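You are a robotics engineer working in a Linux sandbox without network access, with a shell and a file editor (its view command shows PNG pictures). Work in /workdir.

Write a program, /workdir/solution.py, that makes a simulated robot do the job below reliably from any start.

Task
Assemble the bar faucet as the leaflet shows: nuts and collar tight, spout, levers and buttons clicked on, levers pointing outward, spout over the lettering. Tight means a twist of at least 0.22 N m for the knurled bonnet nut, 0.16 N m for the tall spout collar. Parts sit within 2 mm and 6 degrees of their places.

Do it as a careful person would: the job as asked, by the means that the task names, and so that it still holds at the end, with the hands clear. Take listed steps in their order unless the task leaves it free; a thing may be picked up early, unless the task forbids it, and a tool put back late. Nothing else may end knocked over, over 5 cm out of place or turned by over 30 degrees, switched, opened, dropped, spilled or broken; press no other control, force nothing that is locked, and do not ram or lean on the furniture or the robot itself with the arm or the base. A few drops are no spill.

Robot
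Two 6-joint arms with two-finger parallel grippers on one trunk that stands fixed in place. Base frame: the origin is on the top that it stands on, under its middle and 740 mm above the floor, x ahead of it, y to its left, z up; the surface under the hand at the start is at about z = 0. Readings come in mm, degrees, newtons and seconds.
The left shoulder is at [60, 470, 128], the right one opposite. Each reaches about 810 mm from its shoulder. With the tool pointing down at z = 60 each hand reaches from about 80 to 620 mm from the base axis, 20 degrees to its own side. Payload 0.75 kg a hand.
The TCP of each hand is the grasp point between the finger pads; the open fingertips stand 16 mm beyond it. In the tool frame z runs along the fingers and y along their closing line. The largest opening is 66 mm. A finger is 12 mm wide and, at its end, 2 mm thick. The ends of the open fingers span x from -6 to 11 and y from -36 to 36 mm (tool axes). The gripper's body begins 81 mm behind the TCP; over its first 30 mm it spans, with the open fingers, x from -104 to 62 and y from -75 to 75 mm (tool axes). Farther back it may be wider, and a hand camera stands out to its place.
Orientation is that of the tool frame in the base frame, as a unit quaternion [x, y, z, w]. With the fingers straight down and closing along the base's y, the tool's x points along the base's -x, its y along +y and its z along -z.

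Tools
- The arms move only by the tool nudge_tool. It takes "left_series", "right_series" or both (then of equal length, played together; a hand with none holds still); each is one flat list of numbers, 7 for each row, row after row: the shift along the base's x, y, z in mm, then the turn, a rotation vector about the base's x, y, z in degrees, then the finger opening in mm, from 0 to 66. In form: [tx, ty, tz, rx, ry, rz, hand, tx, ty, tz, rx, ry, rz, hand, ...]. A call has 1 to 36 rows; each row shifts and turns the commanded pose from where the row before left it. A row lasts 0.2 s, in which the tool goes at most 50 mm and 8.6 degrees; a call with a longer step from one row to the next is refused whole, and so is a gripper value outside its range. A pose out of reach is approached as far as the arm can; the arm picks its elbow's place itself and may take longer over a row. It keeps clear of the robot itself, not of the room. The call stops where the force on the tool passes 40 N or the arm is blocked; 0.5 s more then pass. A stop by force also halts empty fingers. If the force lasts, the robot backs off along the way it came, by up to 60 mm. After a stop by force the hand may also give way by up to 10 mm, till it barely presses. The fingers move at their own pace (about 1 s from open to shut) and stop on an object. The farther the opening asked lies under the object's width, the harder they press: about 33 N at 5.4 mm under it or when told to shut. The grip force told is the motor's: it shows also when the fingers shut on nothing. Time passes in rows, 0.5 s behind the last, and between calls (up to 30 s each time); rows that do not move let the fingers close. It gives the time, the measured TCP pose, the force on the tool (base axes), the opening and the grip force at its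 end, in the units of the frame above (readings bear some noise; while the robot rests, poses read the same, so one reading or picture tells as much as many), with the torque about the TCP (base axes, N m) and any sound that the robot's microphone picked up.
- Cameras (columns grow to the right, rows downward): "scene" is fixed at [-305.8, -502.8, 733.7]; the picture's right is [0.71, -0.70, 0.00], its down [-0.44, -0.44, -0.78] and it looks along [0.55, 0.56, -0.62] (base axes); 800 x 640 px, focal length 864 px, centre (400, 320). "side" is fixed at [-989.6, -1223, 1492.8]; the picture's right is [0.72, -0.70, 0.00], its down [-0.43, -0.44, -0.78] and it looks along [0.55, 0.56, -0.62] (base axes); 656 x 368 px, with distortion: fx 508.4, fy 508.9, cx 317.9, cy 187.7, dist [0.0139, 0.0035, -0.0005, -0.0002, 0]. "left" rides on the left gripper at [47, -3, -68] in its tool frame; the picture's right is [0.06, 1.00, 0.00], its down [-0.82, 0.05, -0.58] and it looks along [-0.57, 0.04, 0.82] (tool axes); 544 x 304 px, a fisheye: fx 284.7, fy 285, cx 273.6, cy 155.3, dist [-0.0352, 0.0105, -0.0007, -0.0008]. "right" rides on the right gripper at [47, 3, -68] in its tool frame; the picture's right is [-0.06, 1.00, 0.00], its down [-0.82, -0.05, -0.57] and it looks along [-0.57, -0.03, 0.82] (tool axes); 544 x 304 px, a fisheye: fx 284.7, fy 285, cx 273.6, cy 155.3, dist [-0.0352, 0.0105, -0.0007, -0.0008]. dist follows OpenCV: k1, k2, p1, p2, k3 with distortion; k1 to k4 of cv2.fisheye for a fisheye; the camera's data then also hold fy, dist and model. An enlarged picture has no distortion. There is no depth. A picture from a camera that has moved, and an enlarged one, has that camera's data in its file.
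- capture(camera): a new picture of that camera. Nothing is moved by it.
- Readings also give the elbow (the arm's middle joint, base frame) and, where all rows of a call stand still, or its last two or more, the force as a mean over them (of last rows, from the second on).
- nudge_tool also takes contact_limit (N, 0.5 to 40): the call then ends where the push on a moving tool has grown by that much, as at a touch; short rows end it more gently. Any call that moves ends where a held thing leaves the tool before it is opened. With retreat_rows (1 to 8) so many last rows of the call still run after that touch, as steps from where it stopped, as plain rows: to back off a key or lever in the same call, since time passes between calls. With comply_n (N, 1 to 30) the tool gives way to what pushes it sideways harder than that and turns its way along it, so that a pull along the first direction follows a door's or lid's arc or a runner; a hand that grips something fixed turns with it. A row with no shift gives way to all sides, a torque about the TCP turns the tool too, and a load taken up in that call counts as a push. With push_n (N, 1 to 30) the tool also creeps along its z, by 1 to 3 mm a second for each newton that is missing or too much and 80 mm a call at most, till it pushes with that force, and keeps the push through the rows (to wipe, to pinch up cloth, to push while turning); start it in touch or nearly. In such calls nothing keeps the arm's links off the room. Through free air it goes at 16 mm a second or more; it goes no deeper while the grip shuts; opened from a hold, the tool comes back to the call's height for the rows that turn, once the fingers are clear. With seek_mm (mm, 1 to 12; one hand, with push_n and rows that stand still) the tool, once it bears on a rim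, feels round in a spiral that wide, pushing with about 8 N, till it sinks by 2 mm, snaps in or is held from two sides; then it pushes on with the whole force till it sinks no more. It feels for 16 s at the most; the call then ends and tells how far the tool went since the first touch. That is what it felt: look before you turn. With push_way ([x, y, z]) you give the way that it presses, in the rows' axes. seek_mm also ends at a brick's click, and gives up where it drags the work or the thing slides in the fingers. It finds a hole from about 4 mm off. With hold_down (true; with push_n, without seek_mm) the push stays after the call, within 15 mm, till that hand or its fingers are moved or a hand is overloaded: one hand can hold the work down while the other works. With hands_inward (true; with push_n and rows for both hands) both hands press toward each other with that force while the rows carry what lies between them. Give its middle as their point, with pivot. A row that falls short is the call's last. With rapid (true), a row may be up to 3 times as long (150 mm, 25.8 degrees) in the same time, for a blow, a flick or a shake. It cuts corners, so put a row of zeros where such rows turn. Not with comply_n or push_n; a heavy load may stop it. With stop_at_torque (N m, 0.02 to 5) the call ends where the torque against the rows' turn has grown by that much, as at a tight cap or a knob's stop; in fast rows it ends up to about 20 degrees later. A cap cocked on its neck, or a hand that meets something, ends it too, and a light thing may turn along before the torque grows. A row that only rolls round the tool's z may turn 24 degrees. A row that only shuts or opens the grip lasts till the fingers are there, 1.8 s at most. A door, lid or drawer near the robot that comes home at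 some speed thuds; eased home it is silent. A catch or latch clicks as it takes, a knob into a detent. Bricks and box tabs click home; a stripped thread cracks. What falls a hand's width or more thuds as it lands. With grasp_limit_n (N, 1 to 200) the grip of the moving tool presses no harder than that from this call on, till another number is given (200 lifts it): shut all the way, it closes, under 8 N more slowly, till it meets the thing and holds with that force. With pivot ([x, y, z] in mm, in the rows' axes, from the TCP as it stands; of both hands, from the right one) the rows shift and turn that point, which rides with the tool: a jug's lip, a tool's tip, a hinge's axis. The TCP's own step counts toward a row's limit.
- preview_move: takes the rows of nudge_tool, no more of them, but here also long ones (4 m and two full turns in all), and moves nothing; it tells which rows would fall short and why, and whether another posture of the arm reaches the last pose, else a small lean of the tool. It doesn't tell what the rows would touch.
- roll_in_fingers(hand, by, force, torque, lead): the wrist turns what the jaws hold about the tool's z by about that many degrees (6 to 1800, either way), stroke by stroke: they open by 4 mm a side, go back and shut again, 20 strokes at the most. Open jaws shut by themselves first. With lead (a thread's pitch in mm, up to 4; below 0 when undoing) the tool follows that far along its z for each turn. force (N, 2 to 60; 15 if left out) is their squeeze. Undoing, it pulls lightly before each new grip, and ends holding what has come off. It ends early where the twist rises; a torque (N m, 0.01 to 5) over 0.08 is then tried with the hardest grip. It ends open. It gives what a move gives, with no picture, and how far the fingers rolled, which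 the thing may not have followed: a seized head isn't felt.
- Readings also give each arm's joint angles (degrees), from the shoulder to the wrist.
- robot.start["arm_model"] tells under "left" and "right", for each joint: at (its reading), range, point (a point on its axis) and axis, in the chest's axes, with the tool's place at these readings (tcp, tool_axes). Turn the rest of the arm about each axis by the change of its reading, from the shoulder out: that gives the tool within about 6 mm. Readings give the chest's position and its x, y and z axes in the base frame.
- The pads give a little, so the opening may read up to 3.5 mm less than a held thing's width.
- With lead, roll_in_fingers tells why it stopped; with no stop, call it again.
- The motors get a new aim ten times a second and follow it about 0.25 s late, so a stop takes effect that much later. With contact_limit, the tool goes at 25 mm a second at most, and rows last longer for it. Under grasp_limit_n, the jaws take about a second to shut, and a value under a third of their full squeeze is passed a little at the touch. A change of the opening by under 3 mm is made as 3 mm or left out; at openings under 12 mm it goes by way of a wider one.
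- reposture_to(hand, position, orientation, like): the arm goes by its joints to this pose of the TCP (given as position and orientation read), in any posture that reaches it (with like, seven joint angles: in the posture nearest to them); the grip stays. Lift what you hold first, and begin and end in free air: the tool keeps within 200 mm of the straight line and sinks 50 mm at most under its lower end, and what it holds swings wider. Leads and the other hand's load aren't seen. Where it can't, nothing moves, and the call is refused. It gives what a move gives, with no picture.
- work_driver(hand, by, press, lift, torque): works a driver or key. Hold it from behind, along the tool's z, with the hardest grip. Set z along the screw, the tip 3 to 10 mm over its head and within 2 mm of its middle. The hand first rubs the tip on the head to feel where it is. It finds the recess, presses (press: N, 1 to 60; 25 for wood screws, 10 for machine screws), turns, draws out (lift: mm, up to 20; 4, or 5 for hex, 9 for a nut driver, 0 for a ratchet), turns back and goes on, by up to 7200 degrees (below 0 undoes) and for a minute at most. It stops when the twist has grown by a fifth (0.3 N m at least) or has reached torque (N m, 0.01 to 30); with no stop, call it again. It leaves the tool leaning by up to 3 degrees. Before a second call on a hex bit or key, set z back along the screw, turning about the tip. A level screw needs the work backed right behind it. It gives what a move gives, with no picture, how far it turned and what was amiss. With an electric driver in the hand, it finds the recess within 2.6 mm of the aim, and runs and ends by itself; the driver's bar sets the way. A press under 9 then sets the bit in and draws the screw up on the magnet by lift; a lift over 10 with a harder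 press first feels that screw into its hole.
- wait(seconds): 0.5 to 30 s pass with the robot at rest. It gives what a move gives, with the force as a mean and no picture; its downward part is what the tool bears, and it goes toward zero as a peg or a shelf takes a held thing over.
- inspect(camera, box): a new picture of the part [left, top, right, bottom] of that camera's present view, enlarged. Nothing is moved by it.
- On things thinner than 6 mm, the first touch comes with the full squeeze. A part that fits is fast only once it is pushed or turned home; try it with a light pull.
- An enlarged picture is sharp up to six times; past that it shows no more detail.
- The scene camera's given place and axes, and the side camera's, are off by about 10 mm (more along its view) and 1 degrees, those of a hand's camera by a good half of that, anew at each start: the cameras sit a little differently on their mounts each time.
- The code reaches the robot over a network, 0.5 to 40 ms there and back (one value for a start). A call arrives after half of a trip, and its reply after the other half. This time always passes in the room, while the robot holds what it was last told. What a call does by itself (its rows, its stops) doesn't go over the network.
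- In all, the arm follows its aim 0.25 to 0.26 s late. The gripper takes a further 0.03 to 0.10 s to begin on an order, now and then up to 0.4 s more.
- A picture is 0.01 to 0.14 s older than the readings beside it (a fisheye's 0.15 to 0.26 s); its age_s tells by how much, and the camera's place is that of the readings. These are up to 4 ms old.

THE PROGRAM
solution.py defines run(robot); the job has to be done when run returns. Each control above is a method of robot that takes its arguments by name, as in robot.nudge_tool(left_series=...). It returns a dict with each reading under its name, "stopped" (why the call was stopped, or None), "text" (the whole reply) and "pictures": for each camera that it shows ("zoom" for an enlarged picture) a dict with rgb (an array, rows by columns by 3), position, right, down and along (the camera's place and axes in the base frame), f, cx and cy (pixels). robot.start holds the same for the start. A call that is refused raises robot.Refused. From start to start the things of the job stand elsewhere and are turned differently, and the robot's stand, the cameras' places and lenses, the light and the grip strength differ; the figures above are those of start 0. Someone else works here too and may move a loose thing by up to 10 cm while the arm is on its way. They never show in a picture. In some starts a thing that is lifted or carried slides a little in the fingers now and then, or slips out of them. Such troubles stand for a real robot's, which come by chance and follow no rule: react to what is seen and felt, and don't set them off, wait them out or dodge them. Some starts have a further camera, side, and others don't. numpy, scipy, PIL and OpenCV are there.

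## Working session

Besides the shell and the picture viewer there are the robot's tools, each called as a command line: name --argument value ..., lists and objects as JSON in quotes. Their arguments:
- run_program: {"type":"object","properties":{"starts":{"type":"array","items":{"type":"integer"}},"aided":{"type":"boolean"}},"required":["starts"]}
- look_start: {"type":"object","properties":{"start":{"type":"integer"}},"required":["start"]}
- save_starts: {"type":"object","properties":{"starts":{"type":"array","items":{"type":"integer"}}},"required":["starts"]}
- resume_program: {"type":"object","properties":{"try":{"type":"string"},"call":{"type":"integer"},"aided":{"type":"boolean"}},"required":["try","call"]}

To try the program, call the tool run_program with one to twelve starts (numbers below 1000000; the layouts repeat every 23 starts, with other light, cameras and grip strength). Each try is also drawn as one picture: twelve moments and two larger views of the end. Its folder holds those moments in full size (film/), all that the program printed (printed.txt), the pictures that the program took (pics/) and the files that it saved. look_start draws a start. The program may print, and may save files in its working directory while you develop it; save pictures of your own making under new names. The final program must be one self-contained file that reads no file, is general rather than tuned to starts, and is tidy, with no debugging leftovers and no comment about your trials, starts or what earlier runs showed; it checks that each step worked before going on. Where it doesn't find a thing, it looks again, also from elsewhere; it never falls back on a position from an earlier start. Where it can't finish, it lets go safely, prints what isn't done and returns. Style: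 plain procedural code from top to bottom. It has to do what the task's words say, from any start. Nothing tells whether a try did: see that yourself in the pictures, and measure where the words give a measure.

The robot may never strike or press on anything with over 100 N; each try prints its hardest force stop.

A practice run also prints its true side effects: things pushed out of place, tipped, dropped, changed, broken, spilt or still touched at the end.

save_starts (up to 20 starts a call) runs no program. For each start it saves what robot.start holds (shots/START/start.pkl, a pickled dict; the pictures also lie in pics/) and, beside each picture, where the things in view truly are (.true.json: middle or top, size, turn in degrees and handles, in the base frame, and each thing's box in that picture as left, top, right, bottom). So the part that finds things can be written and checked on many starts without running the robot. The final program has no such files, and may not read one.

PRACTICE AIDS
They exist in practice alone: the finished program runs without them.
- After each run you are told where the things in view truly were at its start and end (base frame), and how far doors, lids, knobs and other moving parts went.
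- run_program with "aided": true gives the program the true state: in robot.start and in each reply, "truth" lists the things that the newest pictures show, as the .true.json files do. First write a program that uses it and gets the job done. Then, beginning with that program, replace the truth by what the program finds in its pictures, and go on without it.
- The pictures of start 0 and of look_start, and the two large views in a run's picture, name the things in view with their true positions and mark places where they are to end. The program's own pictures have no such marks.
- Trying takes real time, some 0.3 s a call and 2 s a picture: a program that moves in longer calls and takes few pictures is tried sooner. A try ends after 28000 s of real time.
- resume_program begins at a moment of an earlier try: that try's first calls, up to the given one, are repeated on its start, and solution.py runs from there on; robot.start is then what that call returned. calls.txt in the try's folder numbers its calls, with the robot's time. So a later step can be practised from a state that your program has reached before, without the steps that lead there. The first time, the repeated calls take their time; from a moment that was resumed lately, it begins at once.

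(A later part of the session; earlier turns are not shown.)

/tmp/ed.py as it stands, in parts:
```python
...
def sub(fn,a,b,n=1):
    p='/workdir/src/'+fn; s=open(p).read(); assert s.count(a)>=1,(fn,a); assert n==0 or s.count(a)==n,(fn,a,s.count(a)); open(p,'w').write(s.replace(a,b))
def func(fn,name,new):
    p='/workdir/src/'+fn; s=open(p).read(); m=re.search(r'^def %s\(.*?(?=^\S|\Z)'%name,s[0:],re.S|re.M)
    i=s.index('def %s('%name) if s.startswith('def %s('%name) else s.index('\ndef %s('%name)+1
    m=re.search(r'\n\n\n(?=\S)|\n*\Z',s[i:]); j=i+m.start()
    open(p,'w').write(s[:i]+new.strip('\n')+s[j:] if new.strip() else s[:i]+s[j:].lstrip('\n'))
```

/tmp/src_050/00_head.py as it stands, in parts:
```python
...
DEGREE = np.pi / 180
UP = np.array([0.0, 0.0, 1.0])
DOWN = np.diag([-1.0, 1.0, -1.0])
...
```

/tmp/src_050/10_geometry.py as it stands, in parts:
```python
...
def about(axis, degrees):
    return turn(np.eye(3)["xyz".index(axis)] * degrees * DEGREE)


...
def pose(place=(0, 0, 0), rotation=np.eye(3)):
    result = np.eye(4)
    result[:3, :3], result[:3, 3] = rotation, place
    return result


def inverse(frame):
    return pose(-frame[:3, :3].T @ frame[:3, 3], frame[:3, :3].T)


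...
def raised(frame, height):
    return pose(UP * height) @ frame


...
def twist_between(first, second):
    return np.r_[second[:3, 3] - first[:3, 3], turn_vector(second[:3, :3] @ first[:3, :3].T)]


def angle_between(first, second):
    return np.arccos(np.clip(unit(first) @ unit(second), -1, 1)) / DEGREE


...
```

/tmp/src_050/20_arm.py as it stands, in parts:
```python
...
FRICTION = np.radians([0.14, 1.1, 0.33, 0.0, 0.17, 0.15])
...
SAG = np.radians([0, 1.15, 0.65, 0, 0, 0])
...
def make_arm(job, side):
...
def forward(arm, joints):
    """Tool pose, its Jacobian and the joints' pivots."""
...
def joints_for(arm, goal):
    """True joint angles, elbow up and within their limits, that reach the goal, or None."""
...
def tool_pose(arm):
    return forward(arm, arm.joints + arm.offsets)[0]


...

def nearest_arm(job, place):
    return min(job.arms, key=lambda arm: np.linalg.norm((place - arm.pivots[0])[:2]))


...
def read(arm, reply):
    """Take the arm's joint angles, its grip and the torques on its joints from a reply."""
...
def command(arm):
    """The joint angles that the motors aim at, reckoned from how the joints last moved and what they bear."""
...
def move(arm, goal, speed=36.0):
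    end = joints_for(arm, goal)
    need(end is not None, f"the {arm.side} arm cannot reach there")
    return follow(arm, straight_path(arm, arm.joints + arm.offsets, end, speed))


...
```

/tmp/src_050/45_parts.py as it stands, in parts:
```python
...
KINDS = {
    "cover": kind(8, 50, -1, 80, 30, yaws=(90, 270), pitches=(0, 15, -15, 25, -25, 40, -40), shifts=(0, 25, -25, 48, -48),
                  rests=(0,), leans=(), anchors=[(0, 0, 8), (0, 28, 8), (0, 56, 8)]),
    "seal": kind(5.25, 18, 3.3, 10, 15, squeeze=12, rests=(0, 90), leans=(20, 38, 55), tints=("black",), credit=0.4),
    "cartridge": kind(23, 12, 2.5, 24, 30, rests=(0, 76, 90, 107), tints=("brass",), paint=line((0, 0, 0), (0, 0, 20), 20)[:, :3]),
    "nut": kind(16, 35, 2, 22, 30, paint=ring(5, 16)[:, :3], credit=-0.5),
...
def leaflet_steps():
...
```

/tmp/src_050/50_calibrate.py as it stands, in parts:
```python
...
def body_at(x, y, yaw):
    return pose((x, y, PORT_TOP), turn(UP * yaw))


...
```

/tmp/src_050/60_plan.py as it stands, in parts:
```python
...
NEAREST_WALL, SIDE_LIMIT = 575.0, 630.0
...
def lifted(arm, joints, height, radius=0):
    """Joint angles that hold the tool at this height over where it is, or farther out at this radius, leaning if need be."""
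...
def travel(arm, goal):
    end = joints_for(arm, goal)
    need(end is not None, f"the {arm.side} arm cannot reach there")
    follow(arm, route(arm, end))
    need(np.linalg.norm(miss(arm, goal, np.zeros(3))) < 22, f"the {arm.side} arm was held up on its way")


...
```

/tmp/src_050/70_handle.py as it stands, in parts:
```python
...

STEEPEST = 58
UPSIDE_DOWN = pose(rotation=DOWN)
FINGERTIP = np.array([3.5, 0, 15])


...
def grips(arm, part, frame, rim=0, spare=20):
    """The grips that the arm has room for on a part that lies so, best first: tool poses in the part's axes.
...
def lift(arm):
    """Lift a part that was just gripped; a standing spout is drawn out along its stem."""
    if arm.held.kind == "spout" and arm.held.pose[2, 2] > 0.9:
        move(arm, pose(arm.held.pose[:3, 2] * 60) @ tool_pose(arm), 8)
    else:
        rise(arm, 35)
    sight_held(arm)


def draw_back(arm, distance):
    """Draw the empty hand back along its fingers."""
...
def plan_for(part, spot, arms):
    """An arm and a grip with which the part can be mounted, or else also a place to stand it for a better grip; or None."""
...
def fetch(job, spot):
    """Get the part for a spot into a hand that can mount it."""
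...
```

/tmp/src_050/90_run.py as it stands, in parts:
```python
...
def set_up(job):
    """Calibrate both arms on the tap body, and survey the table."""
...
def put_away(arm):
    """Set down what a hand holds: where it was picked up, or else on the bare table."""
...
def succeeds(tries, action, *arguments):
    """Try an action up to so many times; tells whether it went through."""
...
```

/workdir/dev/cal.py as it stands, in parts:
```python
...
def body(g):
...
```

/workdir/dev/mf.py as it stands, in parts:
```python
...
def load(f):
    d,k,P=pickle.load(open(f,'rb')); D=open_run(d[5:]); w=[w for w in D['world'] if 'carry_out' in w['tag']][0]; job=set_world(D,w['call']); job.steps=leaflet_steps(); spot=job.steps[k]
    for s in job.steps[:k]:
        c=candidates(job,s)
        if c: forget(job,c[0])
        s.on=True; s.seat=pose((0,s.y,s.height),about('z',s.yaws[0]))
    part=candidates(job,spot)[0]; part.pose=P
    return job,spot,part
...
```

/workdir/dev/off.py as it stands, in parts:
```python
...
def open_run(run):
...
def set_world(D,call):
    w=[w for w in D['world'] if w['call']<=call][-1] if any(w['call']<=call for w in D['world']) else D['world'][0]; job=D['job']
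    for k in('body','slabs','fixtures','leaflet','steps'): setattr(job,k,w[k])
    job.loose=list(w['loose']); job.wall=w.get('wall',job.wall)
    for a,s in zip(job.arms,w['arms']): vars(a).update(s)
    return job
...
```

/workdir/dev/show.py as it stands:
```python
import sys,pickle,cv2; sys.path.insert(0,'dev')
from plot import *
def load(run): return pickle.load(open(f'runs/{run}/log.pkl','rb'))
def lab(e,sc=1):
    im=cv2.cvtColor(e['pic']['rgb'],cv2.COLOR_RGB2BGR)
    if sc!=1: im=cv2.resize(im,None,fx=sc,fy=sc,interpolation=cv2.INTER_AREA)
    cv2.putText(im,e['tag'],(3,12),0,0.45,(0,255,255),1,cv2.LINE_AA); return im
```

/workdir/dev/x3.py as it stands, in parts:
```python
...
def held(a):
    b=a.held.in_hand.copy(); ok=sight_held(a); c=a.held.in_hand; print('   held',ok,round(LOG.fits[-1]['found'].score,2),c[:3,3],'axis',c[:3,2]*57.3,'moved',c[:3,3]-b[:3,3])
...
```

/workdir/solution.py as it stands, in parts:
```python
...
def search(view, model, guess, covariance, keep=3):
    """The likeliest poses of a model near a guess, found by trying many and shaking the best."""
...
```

```bash
cd /workdir && for r in 038_start50 044_start234 045_start303 046_start326 037_start27; do echo == $r; grep -n -E "take_hold left \( seal|TROUBLE.*seal" runs/$r/log.txt | cut -c1-200 | head; done; cat dev/off.py
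```

```text
== 038_start50
119:#210 v129    take_hold left ( seal [213.1   2.9   5.4] tilt 1 yaw 0 m2.3) grip [-0.  -3.3 15.3] sl0 open 38
153:#243 v143    take_hold left ( seal [170.2 432.1   6. ] tilt 1 yaw 0 m2.7) grip [ 6.1 -1.6 14. ] sl15 open 38
186:#274 v156    take_hold left ( seal [272.8 382.    9.4] tilt 50 yaw 1 m2.4) grip [-0.   0.1 15.7] sl15 open 38
== 044_start234
121:#212 v131    take_hold left ( seal [213.4   2.6   4.8] tilt 1 yaw 0 m2.1) grip [-0.  -3.3 15.3] sl0 open 38
153:#248 v143    take_hold left ( seal [272.9 381.4   8.5] tilt 51 yaw 1 m1.8) grip [-0.   0.1 15.7] sl15 open 38
186:#281 v156    take_hold left ( seal [169.7 431.2   5. ] tilt 1 yaw -0 m2.6) grip [ 6.1 -1.6 14. ] sl15 open 38
== 045_start303
127:#219 v136    take_hold left ( seal [213.3   2.5   5.4] tilt 0 yaw 0 m2.3) grip [-0.  -3.3 15.3] sl0 open 38
160:#251 v149    take_hold left ( seal [168.1 430.9   6. ] tilt 1 yaw 0 m2.7) grip [ 6.1 -1.6 14. ] sl15 open 38
195:#284 v161    take_hold left ( seal [271.6 382.    9.3] tilt 50 yaw 0 m2.0) grip [ 0.  -0.3 16.1] sl15 open 38
== 046_start326
121:#212 v131    take_hold left ( seal [213.1   2.5   5.5] tilt 0 yaw -0 m2.4) grip [-0.  -3.3 15.3] sl0 open 38
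123:#214 v132  TROUBLE the seal is no longer there @ carry_out/fetch/take_hold/sight_part/lose
146:#242 v150    take_hold left ( seal [176.5  73.7   5.7] tilt 0 yaw -0 m3.0) grip [ 0.9 -3.2 15.3] sl0 open 38
196:#300 v172    take_hold left ( seal [169.  430.9   5.4] tilt 1 yaw -0 m3.4) grip [ 6.1 -1.6 14. ] sl15 open 38
259:#381 v200    take_hold left ( seal [272.  381.3   9.2] tilt 51 yaw 1 m2.4) grip [ 0.  -0.3 16.1] sl15 open 38
== 037_start27
122:#216 v132    take_hold left ( seal [213.5   2.6   5.3] tilt 1 yaw 0 m2.3) [-0.  -3.3 15.3] tilt 180 yaw 90
157:#255 v147    take_hold left ( seal [272.4 381.6   8.9] tilt 50 yaw 1 m2.3) [-0.   0.1 15.7] tilt 165 yaw -87
190:#287 v160    take_hold left ( seal [169.5 430.7   5.5] tilt 1 yaw -0 m3.0) [ 6.1 -1.6 14. ] tilt 165 yaw 165
import pickle,glob,sys,time,os
sys.path.insert(0,'dev')
from plot import *
exec(''.join(open(f).read() for f in sorted(glob.glob('src/*.py'))))
np.set_printoptions(precision=2,suppress=True,linewidth=170)
def draw(v,model,frame,im=None,col=(0,255,0),sc=1,gamma=.75,all=False):
    if im is None: im=cv2.resize((255*(v.rgb[...,::-1]/255.)**gamma).astype(np.uint8),None,fx=sc,fy=sc,interpolation=cv2.INTER_CUBIC if sc>1 else cv2.INTER_AREA)
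    if model is not None and frame is not None:
        px=project(v,visible_edges(v,model,frame)[:,:3]) if all else edges_in_picture(v,model,frame)[1]
        for u in (px+.5)*sc-.5:
            if abs(u).max()<4000: cv2.circle(im,(int(u[0]*16),int(u[1]*16)),12,col,-1,cv2.LINE_AA,4)
    return im
def text(im,t,y=12): cv2.putText(im,t,(3,y),0,0.42,(0,255,255),1,cv2.LINE_AA); return im
def open_run(run):
    d=glob.glob('runs/%s'%run)[0]; D=dict(view=[],fit=[],move=[],world=[],start=[],dir=d); f=open(d+'/log.pkl','rb')
    while True:
        try: k,x=pickle.load(f); D[k].append(x)
        except Exception: break
    D['start']=D['start'][-1]['start']; D['views']=D['view']; D['fits']=D['fit']
    for f in D['fits']:
        if isinstance(f['model'],str): f['name']=f['model']; f['model']=MODELS.get(f['model'],BARE_BODY)
    D['files']=sorted((p for p in glob.glob(d+'/pics/*.png') if not os.path.basename(p).startswith('000')),key=lambda p:int(os.path.basename(p).split('_')[0]))
    job=D['job']=Record(robot=Record(start=D['start']),body=np.eye(4),snaps=0,surveys=1,wall=575.,tried_grips=[],lost_at=None,dropped_at=None); job.arms=[make_arm(job,s) for s in('left','right')]
    return D
def set_world(D,call):
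    w=[w for w in D['world'] if w['call']<=call][-1] if any(w['call']<=call for w in D['world']) else D['world'][0]; job=D['job']
    for k in('body','slabs','fixtures','leaflet','steps'): setattr(job,k,w[k])
    job.loose=list(w['loose']); job.wall=w.get('wall',job.wall)
    for a,s in zip(job.arms,w['arms']): vars(a).update(s)
    return job
def get_view(D,i):
    e=D['views'][i]; a=D['job'].arms[e['side']=='right']
    for k in('joints','width','offsets','mount','table'): setattr(a,k,e[k])
    d=e['shift']-a.shift; a.shift=a.shift+d; a.pivots=a.pivots+d; a.home=pose(d)@a.home
    rgb=cv2.imread(D['files'][e['n']-1])[...,::-1].copy() if e['n'] else D['start']['pictures'][e['side']]['rgb']
    v=make_view(a,{**e['pic'],'rgb':rgb}); v.rgb=rgb; v.tag=e['tag']; v.index=i; v.body=e['body']; return v
def true_things(start):
    import json
    seen={}
    for f in glob.glob('/workdir/shots/%d/pics/*.true.json'%(start%23)):
        for t in json.load(open(f))['things']: seen[t['name'],tuple(t['centre'])]=t
    return list(seen.values())
```

```bash
cd /workdir && cat mk && grep -n -A22 "^KINDS" src/45_parts.py | cut -c1-200; grep -n -B2 -A22 "^def kind" src/45_parts.py | cut -c1-200; grep -n "^FINGER\b" -A3 src/*.py; ls dev; grep -l preview dev/*.py
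```

```text
#!/bin/bash
# ./mk [experiment file]: build solution.py with the dev harness
cd /workdir; cat src/*.py dev/harness.py $1 > solution.py; python -c "import ast;ast.parse(open('solution.py').read())"
61:KINDS = {
62-    "cover": kind(8, 50, -1, 80, 30, yaws=(90, 270), pitches=(0, 15, -15, 25, -25, 40, -40), shifts=(0, 25, -25, 48, -48),
63-                  rests=(0,), leans=(), anchors=[(0, 0, 8), (0, 28, 8), (0, 56, 8)]),
64-    "seal": kind(5.25, 18, 3.3, 10, 15, squeeze=12, rests=(0, 90), leans=(20, 38, 55), tints=("black",), credit=0.4),
65-    "cartridge": kind(23, 12, 2.5, 24, 30, rests=(0, 76, 90, 107), tints=("brass",), paint=line((0, 0, 0), (0, 0, 20), 20)[:, :3]),
66-    "nut": kind(16, 35, 2, 22, 30, paint=ring(5, 16)[:, :3], credit=-0.5),
67-    "collar": kind(22, 35, 10, 26, 45, pitches=(0, 35, -35, 45, -45, 55, -55), rests=(90, 0, 180), credit=-0.5),
68-    "lever": kind(14, 28, 0, 42, 15, yaws=(-40, -20, 0, 20, 40, 140, 160, 180, 200, 220), middle=(22, 0, 0), rests=(0, 90, 180, 270),
69-                  leans=(20,), droop=9, tints=("red", "blue"), paint=np.vstack([ring(4, 9), ring(14, 6)])[:, :3], painted=0.1,
70-                  credit=-0.5),
71-    "button": kind(5.5, 16, 3.5, 10, 15, squeeze=20, rests=(0, 90), leans=(20, 38, 55), tints=("red", "blue"), credit=0.4),
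72-    "spout": kind(44, 14, 18, 80, 60, yaws=(*range(30, 106, 15), *range(255, 331, 15)), pitches=(48, 54), middle=(-42, 0, 65),
73-                  rests=(90, 270), leans=(), fineness=6, anchors=[(0, 0, 0), (0, 0, -40), (-85, 0, 73)]),
74-}
75-
76-
77-def make_part(kind_name, frame, colour=None, merit=4.0):
78-    """A part with its pose, how surely it was seen, where it was picked up and how it lies in the hand."""
79-    return Record(kind=kind_name, colour=colour, pose=frame, merit=merit, home=frame, in_hand=None, fitted=False)
80-
81-
82-def middle_of(part):
83-    return apply(part.pose, KINDS[part.kind].middle)
44-
45-
46:def kind(half, width, hold, reach, slant, **particulars):
47-    """How a part is found and handled.
48-
49-    half: half its height; width and hold: its width and the height where it is pinched; reach: how far it reaches out from
50-    its middle; slant: the most that the fingers may slant against its axis while it is mounted. yaws, pitches and shifts
51-    span its grips. rests, leans and droop are the angles at which it may lie, fineness the step in which its yaw is
52-    searched, anchors its striking spots, and paint the points of which the share painted shows one of its tints.
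53-    credit is added to the merit of a reading that shows the part toppled.
54-    """
55-    usual = dict(squeeze=200, yaws=ANY_WAY, pitches=(0, 15, -15, 30, -30, 45, -45), shifts=(0,), pinch=np.array([3.3, 0, 12]),
56-                 middle=(0, 0, 0), rests=(0, 90, 180), leans=(12, 25), droop=0, fineness=15, anchors=[(0, 0, 0)],
57-                 tints=(), paint=ring(5, 0)[:, :3], painted=0.4, credit=0)
58-    return Record(half=half, width=width, hold=hold, reach=reach, slant=slant, **{**usual, **particulars})
59-
60-
61-KINDS = {
62-    "cover": kind(8, 50, -1, 80, 30, yaws=(90, 270), pitches=(0, 15, -15, 25, -25, 40, -40), shifts=(0, 25, -25, 48, -48),
63-                  rests=(0,), leans=(), anchors=[(0, 0, 8), (0, 28, 8), (0, 56, 8)]),
64-    "seal": kind(5.25, 18, 3.3, 10, 15, squeeze=12, rests=(0, 90), leans=(20, 38, 55), tints=("black",), credit=0.4),
65-    "cartridge": kind(23, 12, 2.5, 24, 30, rests=(0, 76, 90, 107), tints=("brass",), paint=line((0, 0, 0), (0, 0, 20), 20)[:, :3]),
66-    "nut": kind(16, 35, 2, 22, 30, paint=ring(5, 16)[:, :3], credit=-0.5),
67-    "collar": kind(22, 35, 10, 26, 45, pitches=(0, 35, -35, 45, -45, 55, -55), rests=(90, 0, 180), credit=-0.5),
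68-    "lever": kind(14, 28, 0, 42, 15, yaws=(-40, -20, 0, 20, 40, 140, 160, 180, 200, 220), middle=(22, 0, 0), rests=(0, 90, 180, 270),
src/30_vision.py:7:FINGER = np.array([[15, -1.6, 8.6, -0.1, 1.2], [-25, -16.4, 16.4, 4, 19.5], [-36, -21, 25, 5, 21], [-62, -33, 25, 5, 21]])
src/30_vision.py-8-
src/30_vision.py-9-
src/30_vision.py-10-def make_view(arm, picture):
Tb_scene1.pkl
_rs.py
a1.py
a2.py
a3.py
a4.py
a5.py
a6.py
a7.py
a8.py
a9.py
armx.py
b1.py
b2.py
b3.py
b4.py
b5.py
b6.py
b7.py
ba.py
br.py
br2.py
bt.py
c1.py
c2.py
c25.py
c3.py
c4.py
c5.py
c6.py
cal.py
cal006.pkl
cfit.py
ck.py
cs.py
d1.py
d2.py
d3.py
dist.py
dz.py
e1.py
e2.py
e3.py
e4.py
e5.py
ed.py
f1.py
f2.py
f3.py
f4.py
f5.py
f6.py
few.py
final_042.py
final_050.py
fm.py
g1.py
g2.py
g3.py
g4.py
g5.py
gather.py
harness.py
harness_old.py
id3.py
idt.py
jr.py
kin.py
lint.py
lv.py
mc.py
mcs.py
mf.py
mo.py
ms.py
mv.py
off.py
off_old.py
oldcal.pkl
pf.py
pfit.py
ph.py
pl.py
plot.py
pr.py
pr2.py
rel.py
rr.py
rs.py
show.py
sk.py
sp.py
sp2.py
sv.py
t1.py
th.py
tj.py
tq.py
v1.py
v2.py
vis.py
w3.py
wl.py
ws.py
ws2.py
ws3.py
x1.py
x2.py
x3.py
x4.py
x5.py
x6.py
x7.py
x8.py
xaim.py
xbutton.py
xcock.py
xdrop.py
xflip.py
xlib.py
xprobe.py
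z1.py
z2.py
z3.py
z4.py
z5.py
z6.py
dev/harness.py
dev/harness_old.py
dev/xprobe.py
```

```bash
cd /workdir && cat dev/xprobe.py | head -60; ls -d runs/*/ | while read d; do grep -l "would fall short\|fall short" $d/printed.txt $d/log.txt 2>/dev/null; done | head -5
```

```text
def experiment(robot):
    job = Record(robot=robot, snaps=0, body=np.eye(4)); job.arms=[make_arm(job, side) for side in ("left", "right")]
    arm=job.arms[0]; out=[]; rng=np.random.default_rng(1)
    move(arm,pose((260,400,200),DOWN))
    def goal(p):
        r,b,z,yaw,lean,side=p
        place=arm.pivots[0]*[1,1,0]+r*about('z',b)[:,0]+UP*z
        return pose(place,turn(about('z',b)[:,0]*side*DEGREE)@tool_rotation(arm,place,yaw+b,lean))
    lo=np.array([95,-60,8,-170,-50,-25]); hi=np.array([230,10,200,170,25,25])
    for n in range(260):
        here=forward(arm,command(arm))[0]; p=np.array([215,-20,100,rng.uniform(-160,160),0,0.]); rows=[]; goals=[]; js=[]
        target=rng.uniform(lo,hi); target[0]=95; target[2]=8+190*rng.uniform()**2
        for s in np.linspace(0,1,30):
            q=p+(target-p)*np.array([s,s,min(1,3*s),0,min(1,3*s),min(1,3*s)]); g=goal(q); j=joints_for(arm,g)
            if j is None: break
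            rows+=[float(x) for x in (*(twist_between(here,g)/np.repeat([1,DEGREE],3)),66)]; here=g; goals.append(g); js.append(j)
        if len(goals)<5: continue
        try: r=robot.preview_move(left_series=rows)
        except robot.Refused as e: print(e); continue
        out.append((goals,js,r['text']))
        if n<2: print(r['text'][:600])
    pickle.dump(out,open('probe.pkl','wb'))
runs/003_start0//printed.txt
runs/013_start1//printed.txt
runs/034_start0//printed.txt
```

```bash
cd /workdir && cut -c1-600 runs/034_start0/printed.txt | head -20; ls runs/034_start0; cat dev/pr.py dev/pr2.py | head -70; python - <<'E'
import pickle,re,collections
o=pickle.load(open('runs/034_start0/probe.pkl','rb'))
print(len(o))
for g,j,t in o[:5]: print(t[:500]); print()
print(collections.Counter(re.sub(r'[\d.]+','N',x) for g,j,t in o for x in re.findall(r'row \d+: ([^;]*)',t)))
E
```

```text
left hand would fall short: row 23, 24, 25, 26, 27, 28, 29, 30 (row 23: the arm would meet the robot's body; short by 5.0 mm and 1.0 degrees; no clear posture reaches the last pose from here)
left hand would fall short: row 17, 18, 19, 20, 21, 22, 23, 24, 25, 26, 27, 28, 29, 30 (row 17: the arm would meet the robot's body; short by 3.0 mm and 0.0 degrees; no clear posture reaches the last pose from here)
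calls 261 pics 0 real 58 cpu 9
calls.txt
film
film.png
log.pkl
log.txt
pics
printed.txt
probe.pkl
solution.py
exec(open('dev/off.py').read())
import re,collections
D=open_run('034_start0'); arm=D['job'].arms[0]
P=pickle.load(open('runs/034_start0/probe.pkl','rb'))
S=[];why=collections.Counter()
for goals,js,t in P:
    m=re.search(r'\(row (\d+): ([^;]*);',t)
    why[m and m.group(2)]+=1
    if m and 'meet' in m.group(2) and int(m.group(1))>3:
        k=int(m.group(1))-1; S.append((goals[k-1],js[k-1],1)); 
    elif not m: S.append((goals[-1],js[-1],0))
print(why,len(S))
print(arm.pivots-arm.pivots[0]*[1,1,0])
hand=hand_balls(66)
if __name__=='__main__' and len(sys.argv)==1:
  for g,j,hit in S[:60]:
    r=np.hypot(*(g[:3,3]-arm.pivots[0])[:2]); tool,J,pv=forward(arm,j)
    B=arm_balls(arm,j,hand)[:len(hand)]; sh=pv[1]
    d=np.linalg.norm(B[:,:3]-sh,axis=1)-B[:,3]; k=d.argmin()
    print(hit,'r %3.0f z %3.0f'%(r,g[2,3]),np.degrees(j).round(),'shoulder dist %.0f'%d[k],hand[k])
import sys; sys.argv.append('x')
exec(open('dev/pr.py').read())
rows=[]
for g,j,hit in S:
    x,y,z=(apply(g,hand[:,:3])-arm.pivots[0]*[1,1,0]).T
    fb=np.maximum(np.hypot(x,y)-103-.2*z,z-90)-hand[:,3]; k=fb.argmin()
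    rows.append((hit,fb[k],np.hypot(x,y)[k],z[k],hand[k,3],hand[k,2],np.hypot(*(g[:3,3]-arm.pivots[0])[:2]),g[2,3],angle_between(g[:3,2],-UP),np.degrees(j[3]),np.degrees(j[4]),np.degrees(j[5]),np.degrees(j[2])))
R=np.array(rows); print(len(R),R[:,0].sum())
H=R[R[:,0]==1]; print('hit fb pct',np.percentile(H[:,1],[0,10,25,50,75,90,100]))
N=R[R[:,0]==0]; print('free fb pct',np.percentile(N[:,1],[0,10,25,50,75,90,100]))
np.set_printoptions(precision=0)
print('hit fb r_ball z_ball rad ztool | r z tilt j4 j5 j6 elbow')
print(H[(H[:,7]<40)][np.argsort(H[(H[:,7]<40)][:,6])][:45])
260
left hand would fall short: row 23, 24, 25, 26, 27, 28, 29, 30 (row 23: the arm would meet the robot's body; short by 5.0 mm and 1.0 degrees; no clear posture reaches the last pose from here)

left hand would fall short: row 17, 18, 19, 20, 21, 22, 23, 24, 25, 26, 27, 28, 29, 30 (row 17: the arm would meet the robot's body; short by 3.0 mm and 0.0 degrees; no clear posture reaches the last pose from here)

every row is in reach

left hand would fall short: row 9, 10, 11, 12, 13, 14, 15, 16, 17, 18, 19 (row 9: the arm would meet the robot's body; short by 8.0 mm and 2.0 degrees; no clear posture reaches the last pose from here)

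left hand would fall short: row 18, 19, 20, 21, 22, 23, 24, 25, 26, 27, 28, 29, 30 (row 18: the arm would meet the robot's body; short by 6.0 mm and 0.0 degrees; no clear posture reaches the last pose from here)

Counter({"the arm would meet the robot's body": 195})
```

```bash
cd /workdir && cat > dev/xnear.py <<'E'
def experiment(robot):
    job = Record(robot=robot, body=np.eye(4)); job.arms=[make_arm(job, side) for side in ("left", "right")]
    arm=job.arms[0]; out=[]; spec=KINDS['seal']
    move(arm,pose((260,400,120),DOWN))
    def goal(r,b,yaw,pitch,z):
        place=arm.pivots[0]*[1,1,0]+r*about('z',b)[:,0]+UP*z
        return pose(place,about('z',yaw+b)@about('y',pitch)@DOWN)@pose(-spec.pinch)
    cases=[(-19.5,y,p,o,8.5) for o in (38,27) for y in range(-180,180,30) for p in (0,15,30,45,-15,-30,-45)]
    cases+=[(-19.5,y,p,38,z) for z in (20,30,40,50) for y in (0,60,180,-120) for p in (0,30,-30)]
    cases+=[(b,y,p,38,8.5) for b in (0,-10,-30,-45,-60,-75) for y in (0,60,180,-120) for p in (0,30,-30)]
    for b,yaw,pitch,opening,z in cases:
        here=forward(arm,command(arm))[0]; rows=[]; rs=[]
        for r in [200,180,165,155,*np.arange(148,88,-2.)]:
            g=goal(r,b,yaw,pitch,z)
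            if joints_for(arm,g) is None: break
            rows+=[float(x) for x in (*(twist_between(here,g)/np.repeat([1,DEGREE],3)),opening)]; here=g; rs.append(r)
        if not rs: continue
        try: t=robot.preview_move(left_series=rows)['text']
        except robot.Refused as e: t=str(e)
        out.append(((b,yaw,pitch,opening,z),rs,t))
    pickle.dump(out,open('probe.pkl','wb'))
E
./mk dev/xnear.py
```

```text
(no output)
```

run_program --starts '[372]'

```text
start 372: the program ran to its end; ended at 17 s after 241 calls; force stops 0; side effects: none; picture: runs/051_start372/film.png
truly, at the start (base frame, mm): brass tap body middle [321.0, 9.0, 36.0], turned -92.0 degrees; chrome deck cover middle [490.0, 291.0, 15.0], turned -21.0 degrees; seat seal middle [176.0, 429.0, 5.0], turned 40.0 degrees; seat seal middle [212.0, 1.0, 5.0], turned 53.0 degrees; seat seal middle [278.0, 378.0, 9.0], turned -145.0 degrees; valve cartridge middle [325.0, 305.0, 33.0], turned -90.0 degrees; valve cartridge middle [398.0, 154.0, 33.0], turned 80.0 degrees; knurled bonnet nut middle [329.0, -371.0, 16.0], turned 30.0 degrees; knurled bonnet nut middle [213.0, -68.0, 16.0], turned -81.0 degrees; tall spout collar middle [232.0, -382.0, 18.0], turned -175.0 degrees; red banded lever middle [310.0, -202.0, 24.0], turned -90.0 degrees; blue banded lever middle [452.0, 47.0, 14.0], turned -118.0 degrees; index button middle [430.0, -165.0, 16.0], turned -90.0 degrees; index button middle [430.0, -225.0, 16.0], turned -90.0 degrees; gooseneck spout middle [375.0, -310.0, 100.0], turned -90.0 degrees; spout parts board middle [335.0, -240.0, 27.0], turned -90.0 degrees
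truly, at the end (base frame, mm): brass tap body middle [321.0, 9.0, 36.0], turned -92.0 degrees; chrome deck cover middle [490.0, 291.0, 15.0], turned -21.0 degrees; seat seal middle [176.0, 429.0, 5.0], turned 40.0 degrees; seat seal middle [212.0, 1.0, 5.0], turned 53.0 degrees; seat seal middle [278.0, 378.0, 9.0], turned -145.0 degrees; valve cartridge middle [325.0, 305.0, 33.0], turned -90.0 degrees; valve cartridge middle [398.0, 154.0, 33.0], turned 80.0 degrees; knurled bonnet nut middle [329.0, -371.0, 16.0], turned 30.0 degrees; knurled bonnet nut middle [213.0, -68.0, 16.0], turned -81.0 degrees; tall spout collar middle [232.0, -382.0, 18.0], turned -175.0 degrees; red banded lever middle [310.0, -202.0, 24.0], turned -90.0 degrees; blue banded lever middle [452.0, 47.0, 14.0], turned -118.0 degrees; index button middle [430.0, -165.0, 16.0], turned -90.0 degrees; index button middle [430.0, -225.0, 16.0], turned -90.0 degrees; gooseneck spout middle [375.0, -310.0, 100.0], turned -90.0 degrees; valve parts board middle [335.0, 260.0, 5.0], turned -90.0 degrees
calls 241 pics 0 real 137 cpu 10
```

```bash
cd /workdir && cp dev/final_050.py solution.py && cat > /tmp/n1.py <<'E'
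import pickle,re,collections
o=pickle.load(open('runs/051_start372/probe.pkl','rb'))
R={}
for c,rs,t in o:
    m=re.search(r'\(row (\d+): ([^;]*);',t)
    R[c]=('%3d%s'%(rs[int(m.group(1))-1],'' if 'meet' in m.group(2) else '?') if m else '<%d'%rs[-1])
for op in (38,27):
    print('opening',op,' pitches 0 15 30 45 -15 -30 -45')
    for y in range(-180,180,30): print('%5d'%y,*[R.get((-19.5,y,p,op,8.5),'-').rjust(5) for p in (0,15,30,45,-15,-30,-45)])
for z in (20,30,40,50): print('z',z,*[R.get((-19.5,y,p,38,z),'-').rjust(5) for y in (0,60,180,-120) for p in (0,30,-30)])
for b in (0,-10,-30,-45,-60,-75): print('b',b,*[R.get((b,y,p,38,8.5),'-').rjust(5) for y in (0,60,180,-120) for p in (0,30,-30)])
E
python /tmp/n1.py
```

```text
opening 38  pitches 0 15 30 45 -15 -30 -45
 -180     -     -     -     -     -     -     -
 -150   155   200   200   200   142   126  <165
 -120   180   200   200   200   165   148   142
  -90   165   180   180   165   165   165   165
  -60   165   165   155   146   180   200   200
  -30   155   140   126   116   165   180   200
    0   132   116   106    96   180   200     -
   30   148   134   120   112   180   180   200
   60   165   155   144   136   180   200   200
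   90   165   165   165   165   180   180   180
  120   180   200   200   200   165   155   148
  150   165   200   200   200   148   134  <165
opening 27  pitches 0 15 30 45 -15 -30 -45
 -180     -     -     -     -     -     -     -
 -150   155   200   200   200   142   126  <165
 -120   180   200   200   200   165   148   142
  -90   165   180   180   165   165   165   165
  -60   165   165   155   146   180   200   200
  -30   155   140   126   116   165   180   200
    0   132   116   106    96   180   200     -
   30   148   134   120   112   180   180   200
   60   165   155   144   136   180   200   200
   90   165   165   165   165   180   180   180
  120   180   200   200   200   165   155   148
  150   165   200   200   200   148   134  <165
z 20   132   110   200   165   144   180     -     -     -   180   200   148
z 30   130   114   200   165   144   180     -     -     -   180   180   148
z 40   124   120     -   165   146   180     -     -     -   165   180   148
z 50   122   120     -   155   146   180     -     -     -   165   180   148
b 0   148   104   200   165   155   200     -     -     -   180   200   155
b -10   144   104   200   165   148   200     -     -     -   165   200   155
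b -30   128   102   200   165   148   200     -     -     -   180   200   155
b -45   132   104   200   165   155   200     -     -     -   180   200   155
b -60   138   104   200   165   155   200     -     -     -   165   200   155
b -75   148    98   200   155   148   200     -     -     -  200?   200  200?
```

```bash
cd /workdir && cat dev/ed.py; grep -n "way_in\|take_hold(\|grips(\|plan_for(\|lift(" src/*.py; cat /tmp/a4.py | head -30
```

```text
import re
def sub(fn,a,b,n=1):
    p='/workdir/src/'+fn; s=open(p).read(); assert s.count(a)>=1,(fn,a); assert n==0 or s.count(a)==n,(fn,a,s.count(a)); open(p,'w').write(s.replace(a,b))
def func(fn,name,new):
    p='/workdir/src/'+fn; s=open(p).read(); m=re.search(r'^def %s\(.*?(?=^\S|\Z)'%name,s[0:],re.S|re.M)
    i=s.index('def %s('%name) if s.startswith('def %s('%name) else s.index('\ndef %s('%name)+1
    m=re.search(r'\n\n\n(?=\S)|\n*\Z',s[i:]); j=i+m.start()
    open(p,'w').write(s[:i]+new.strip('\n')+s[j:] if new.strip() else s[:i]+s[j:].lstrip('\n'))
src/70_handle.py:98:def way_in(part, goal):
src/70_handle.py:129:def grips(arm, part, frame, rim=0, spare=20):
src/70_handle.py:142:            cost = ease(arm, tree, frame @ grip, hand, way_in(part, frame @ grip)) + 0.5 * abs(pitch) + 0.2 * steepness
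src/70_handle.py:149:    return choices if choices or spare < 20 else grips(arm, part, frame, rim, 9)
src/70_handle.py:159:def take_hold(arm, part, grip):
src/70_handle.py:161:    spec, offset = KINDS[part.kind], way_in(part, part.pose @ grip.pose)
src/70_handle.py:180:def lift(arm):
src/70_handle.py:227:    return frame[2, 2] == 1 or any(grip.slant < slant and grip.cost < cost for grip in grips(arm, part, frame))
src/70_handle.py:281:def plan_for(part, spot, arms):
src/70_handle.py:283:    options = sorted(((grip, arm) for arm in arms for grip in grips(arm, part, part.pose)), key=lambda option: option[0].cost)
src/70_handle.py:302:            plan = plan_for(part, spot, job.arms)
src/70_handle.py:307:        plan = plan_for(part, spot, [arm]) or plan_for(part, spot, job.arms)
src/70_handle.py:312:        take_hold(arm, part, plan.grip)
src/70_handle.py:313:        lift(arm)
src/80_mount.py:182:    options = [(grip, arm) for arm in job.arms for grip in grips(arm, part, part.pose, PORT_TOP + spot.rim)
src/80_mount.py:188:    take_hold(arm, part, grip)
src/80_mount.py:195:    lift(arm)
src/90_run.py:24:    lift(arm)
exec(open('dev/off.py').read())
from multiprocessing import Pool
D=open_run('046_start323')
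def one(a):
    kind,tilt,place,yaw=a
    w=[w for w in D['world'] if w['tag'].endswith('carry_out') and w['tag'].startswith(kind[:4])][0]
    job=set_world(D,w['call']); job.loose=list(w['loose']); job.steps=w['steps']; spot=[s for s in job.steps if not s.done][0]
    R=about('z',yaw)@about('x' if kind=='lever' else 'y',tilt); h=-(SKINS[kind]@R[2]).min()
    part=make_part(kind,pose((*place,h+floor_at(job,np.array([[*place,0.]]))[0]),R)); 
    old=[p for p in job.loose if p.kind==kind][0]; job.loose=[p for p in job.loose if p is not old]+[part]; out=[]
    for _ in range(5):
        plan=plan_for(part,spot,job.arms)
        if not plan: out.append('X'); break
        out.append('%s%d'%(plan.arm.side[0],plan.grip.slant))
        if plan.place is None: out.append('ok'); break
        part.pose=plan.place
    return '>'.join(out)
print(os.cpu_count())
cases=[('seal',90),('button',90),('button',180),('nut',180),('lever',90)]
args=[(k,t,p,y) for k,t in cases for p in ((190,0),(200,150)) for y in (0,90,180,270)]
with Pool(2) as P: res=P.map(one,args,1)
for i,c in enumerate(cases): print(c,res[8*i:8*i+8])
```

```bash
cd /workdir && python - <<'E'
exec(open('dev/ed.py').read())
func('70_handle.py','way_in','''
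def way_in(arm, part, goal):
    """From where the hand comes to grip a part: from above, but along the fingers to the spout and beside the arm's base."""
    if part.kind == "spout":
        return -60 * goal[:3, 2]
    return 38 * (-goal[:3, 2] if span_of(arm, goal) < BESIDE_BASE else UP)


def held_off(arm, part, goal):
    """Whether the robot, which keeps its hands off its own base, would stop a hand on its way in to a grip."""
    if span_of(arm, goal) > NEAR_BASE:
        return False
    near, end = (joints_for(arm, place) for place in (pose(way_in(arm, part, goal)) @ goal, goal))
    if near is None or end is None:
        return True
    path = np.vstack([np.linspace(lifted(arm, arm.joints + arm.offsets, 200, 330), lifted(arm, near, 200, 330), 4),
                      np.linspace(near, end, 4)])
    tools = [forward(arm, joints)[0] for joints in (command(arm), *(path - arm.offsets - SAG))]
    rows = [(*twist_between(first, second) / np.repeat([1, DEGREE], 3), arm.opening) for first, second in zip(tools, tools[1:])]
    return "fall short" in arm.job.robot.preview_move(**{arm.side + "_series": np.ravel(rows).tolist()})["text"]
''')
sub('70_handle.py','way_in(part, frame @ grip)','way_in(arm, part, frame @ grip)')
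sub('70_handle.py','way_in(part, part.pose @ grip.pose)','way_in(arm, part, part.pose @ grip.pose)')
sub('70_handle.py','''STEEPEST = 58
''','''STEEPEST = 58
# Distances from the axis of an arm's base: within the first the hand may be held off, within the second it cannot come straight down.
NEAR_BASE, BESIDE_BASE = 185, 140
''')
sub('70_handle.py','''        move(arm, pose(arm.held.pose[:3, 2] * 60) @ tool_pose(arm), 8)
    else:''','''        move(arm, pose(arm.held.pose[:3, 2] * 60) @ tool_pose(arm), 8)
    elif span_of(arm, tool_pose(arm)) < BESIDE_BASE:
        draw_back(arm, 42)
    else:''')
sub('70_handle.py','''    options = sorted(((grip, arm) for arm in arms for grip in grips(arm, part, part.pose)), key=lambda option: option[0].cost)
''','''    options = [(grip, arm) for arm in arms for grip in grips(arm, part, part.pose)]
    for grip, arm in options:
        grip.cost += 100 * held_off(arm, part, part.pose @ grip.pose)
    options.sort(key=lambda option: option[0].cost)
''')
sub('20_arm.py','''def nearest_arm(job, place):''','''def span_of(arm, frame):
    """How far a pose is from the axis of the arm's base."""
    return np.hypot(*(frame[:3, 3] - arm.pivots[0])[:2])


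def nearest_arm(job, place):''')
E
cat > /tmp/n2.py <<'E'
exec(open('dev/off.py').read())
D=open_run('048_start349'); job=set_world(D,266); arm=job.arms[0]
part=min(job.loose,key=lambda p:np.linalg.norm(p.pose[:3,3]-[170,431,5])); print(part.kind,part.pose[:3,3],arm.shift,np.degrees(arm.offsets))
for g in grips(arm,part,part.pose):
    G=part.pose@g.pose; j=joints_for(arm,G); T=forward(arm,j-arm.offsets-SAG)[0]
    print('%.0f sl %d open %d yaw %.0f span %.0f cmd span %.0f z %.0f'%(g.cost,g.slant,g.opening,np.degrees(np.arctan2(*-G[1::-1,0])),span_of(arm,G),span_of(arm,T),T[2,3]),np.degrees(j).round())
n=[]
job.robot.preview_move=lambda **k:(n.append(k),{'text':'every row is in reach'})[1]
t=time.time(); plan=plan_for(part,[s for s in job.steps if not s.done][0],job.arms); print(len(n),time.time()-t,plan.grip.slant); print(np.reshape(n[0]['left_series'],(-1,7)))
E
python /tmp/n2.py; cat src/*.py > /tmp/s.py; python dev/lint.py /tmp/s.py
```

```text
seal [169.64 431.89   4.22] [ 0.2  -1.51  0.  ] [-0.2   0.89 -0.44 -2.72  2.51 -0.9 ]
72 sl 30 open 38 yaw -0 span 124 cmd span 139 z 17 [  9.  -2. 146.   5.  67.   6.]
73 sl 30 open 38 yaw -15 span 125 cmd span 138 z 17 [ 16.  -1. 145.   1.  68.   0.]
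75 sl 30 open 38 yaw -31 span 124 cmd span 137 z 17 [ 23.  -2. 146.  -3.  67.  -5.]
78 sl 15 open 38 yaw -15 span 122 cmd span 137 z 21 [ 17. -15. 153.   1.  58.   1.]
84 sl 15 open 38 yaw -30 span 122 cmd span 136 z 21 [ 22. -15. 154.  -2.  58.  -7.]
94 sl 30 open 38 yaw 15 span 123 cmd span 139 z 18 [  2.  -3. 147.   9.  66.  11.]
6 2.440053939819336 30
[[ 148.23  -54.75  134.01   -0.21    1.07   -1.44   66.  ]
 [   3.6     9.49   -0.02  -21.1     3.3   -40.63   66.  ]
 [   3.43    9.57    0.13  -22.09    1.3   -40.25   66.  ]
 [   3.21    9.67    0.3   -22.94   -0.77  -39.84   66.  ]
 [-173.29   47.63 -158.91    1.04   -0.26    1.54   66.  ]
 [  -5.64   -0.14  -11.57    0.07   -0.      0.09   66.  ]
 [  -6.19    0.1   -11.09    0.1    -0.      0.09   66.  ]
 [  -6.71    0.34  -10.59    0.13   -0.01    0.09   66.  ]]
unused top {'run'}
attrs never read {None}
long lines []
```

```bash
cd /workdir && python - <<'E'
exec(open('dev/ed.py').read())
sub('70_handle.py','''    tools = [forward(arm, joints)[0] for joints in (command(arm), *(path - arm.offsets - SAG))]
''','''    aims = path - arm.offsets + np.sign(end - near) * FRICTION - SAG
    tools = [forward(arm, joints)[0] for joints in (command(arm), *aims)]
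''')
E
grep -n -A22 "^def find(" src/65_survey.py; cat > dev/xbase.py <<'E'
_held_off=held_off
def held_off(arm,part,goal):
    r=_held_off(arm,part,goal)
    if span_of(arm,goal)<=NEAR_BASE: LOG.held=getattr(LOG,'held','')+' %d/%.0f%s'%(angle_between(goal[:3,2],-UP),np.degrees(np.arctan2(*-goal[1::-1,0])),'X' if r else '')
    return r
_plan_for=plan_for
def plan_for(*a):
    LOG.held=''; r=_plan_for(*a); say('held:',LOG.held); return r
_find=find
def find(job,spot):
    return [min((p for p in job.loose if p.kind==spot.kind),key=lambda p:np.linalg.norm(p.pose[:3,3]-LOG.target))] if LOG.first else _find(job,spot)
_take_hold=take_hold
def take_hold(arm,part,grip):
    _take_hold(arm,part,grip); print('  took',part.kind,'span %.0f slant %d'%(span_of(arm,part.home),grip.slant))
_set_down=set_down
def set_down(arm,place):
    _set_down(arm,place); raise StopIteration
def experiment(robot):
    job = Record(robot=robot, steps=leaflet_steps(), body=body_at(290, 0, 0), wall=NEAREST_WALL, loose=[], slabs=[], fixtures=[],
                 tried_grips=[], lost_at=None, dropped_at=None, clicked=False, surveys=0)
    job.arms = [make_arm(job, side) for side in ("left", "right")]
    LOG.first=False; set_up(job); LOG.first=True
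    near=sorted((p for p in job.loose if min(span_of(a,p.pose) for a in job.arms)<180),key=lambda p:min(span_of(a,p.pose) for a in job.arms))
    for part in near[:2]:
        LOG.target=part.pose[:3,3].copy(); spot=next(s for s in job.steps if s.kind==part.kind and (part.kind not in('lever','button') or s.colour==part.colour))
        for k in range(3):
            try:
                arm=fetch(job,spot); travel(arm,raised(job.body@pose((0,spot.y,120)),0)@inverse(arm.held.in_hand)); put_away(arm)
            except StopIteration: print('done',part.kind); break
            except Exception as e:
                print('trouble',part.kind,repr(e)); succeeds(1,recover,job,spot)
E
./mk dev/xbase.py; grep -n -A16 "^def leaflet_steps" src/*.py | cut -c1-190
```

```text
300:def find(job, spot):
301-    """The parts for a spot; a missing one is looked for around where it was lost, then all over the table."""
302-    lost_at, job.lost_at = job.lost_at, None
303-    for yaw in RANDOM.uniform(-45, 45) + np.array([0, 120, -120, 60, -60]):
304-        if lost_at is not None and sum(part.merit > SURE for part in candidates(job, spot)) < wanted(job, spot):
305-            look_around(job, lost_at, yaw)
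306-    if not candidates(job, spot):
307-        survey(job)
308-    weed(job)
309-    # A part that was brought to its spot and is nowhere else may be there after all.
310-    spot.on = spot.seat is not None and not candidates(job, spot)
311-    need(candidates(job, spot), f"no {spot.kind} is to be seen")
312-    return candidates(job, spot)
src/45_parts.py:94:def leaflet_steps():
src/45_parts.py-95-    sides = ((1, "red"), (-1, "blue"))
src/45_parts.py-96-    return ([make_spot("cover", 0, 8, -28, -28, yaws=(0, 180), rim=BLOCK_TOP + 2)]
src/45_parts.py-97-            + [make_spot("seal", port, 5.25, 1.5, -21, rim=0) for port in (1, 0, -1)]
src/45_parts.py-98-            + [make_spot("cartridge", port, 23, 8, 8) for port, _ in sides]
src/45_parts.py-99-            + [make_spot("nut", port, 47, 2.5, -2) for port, _ in sides]
src/45_parts.py-100-            + [make_spot("collar", 0, 22, 8.9, 4.4)]
src/45_parts.py-101-            + [make_spot("lever", port, 45, 30.5, 29, colour, (90 * port,)) for port, colour in sides]
src/45_parts.py-102-            + [make_spot("button", port, 48.5, 45.5, 44, colour, rim=43) for port, colour in sides]
src/45_parts.py-103-            + [make_spot("spout", 0, 70.4, 28, 27.4, yaws=(0,))])
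```

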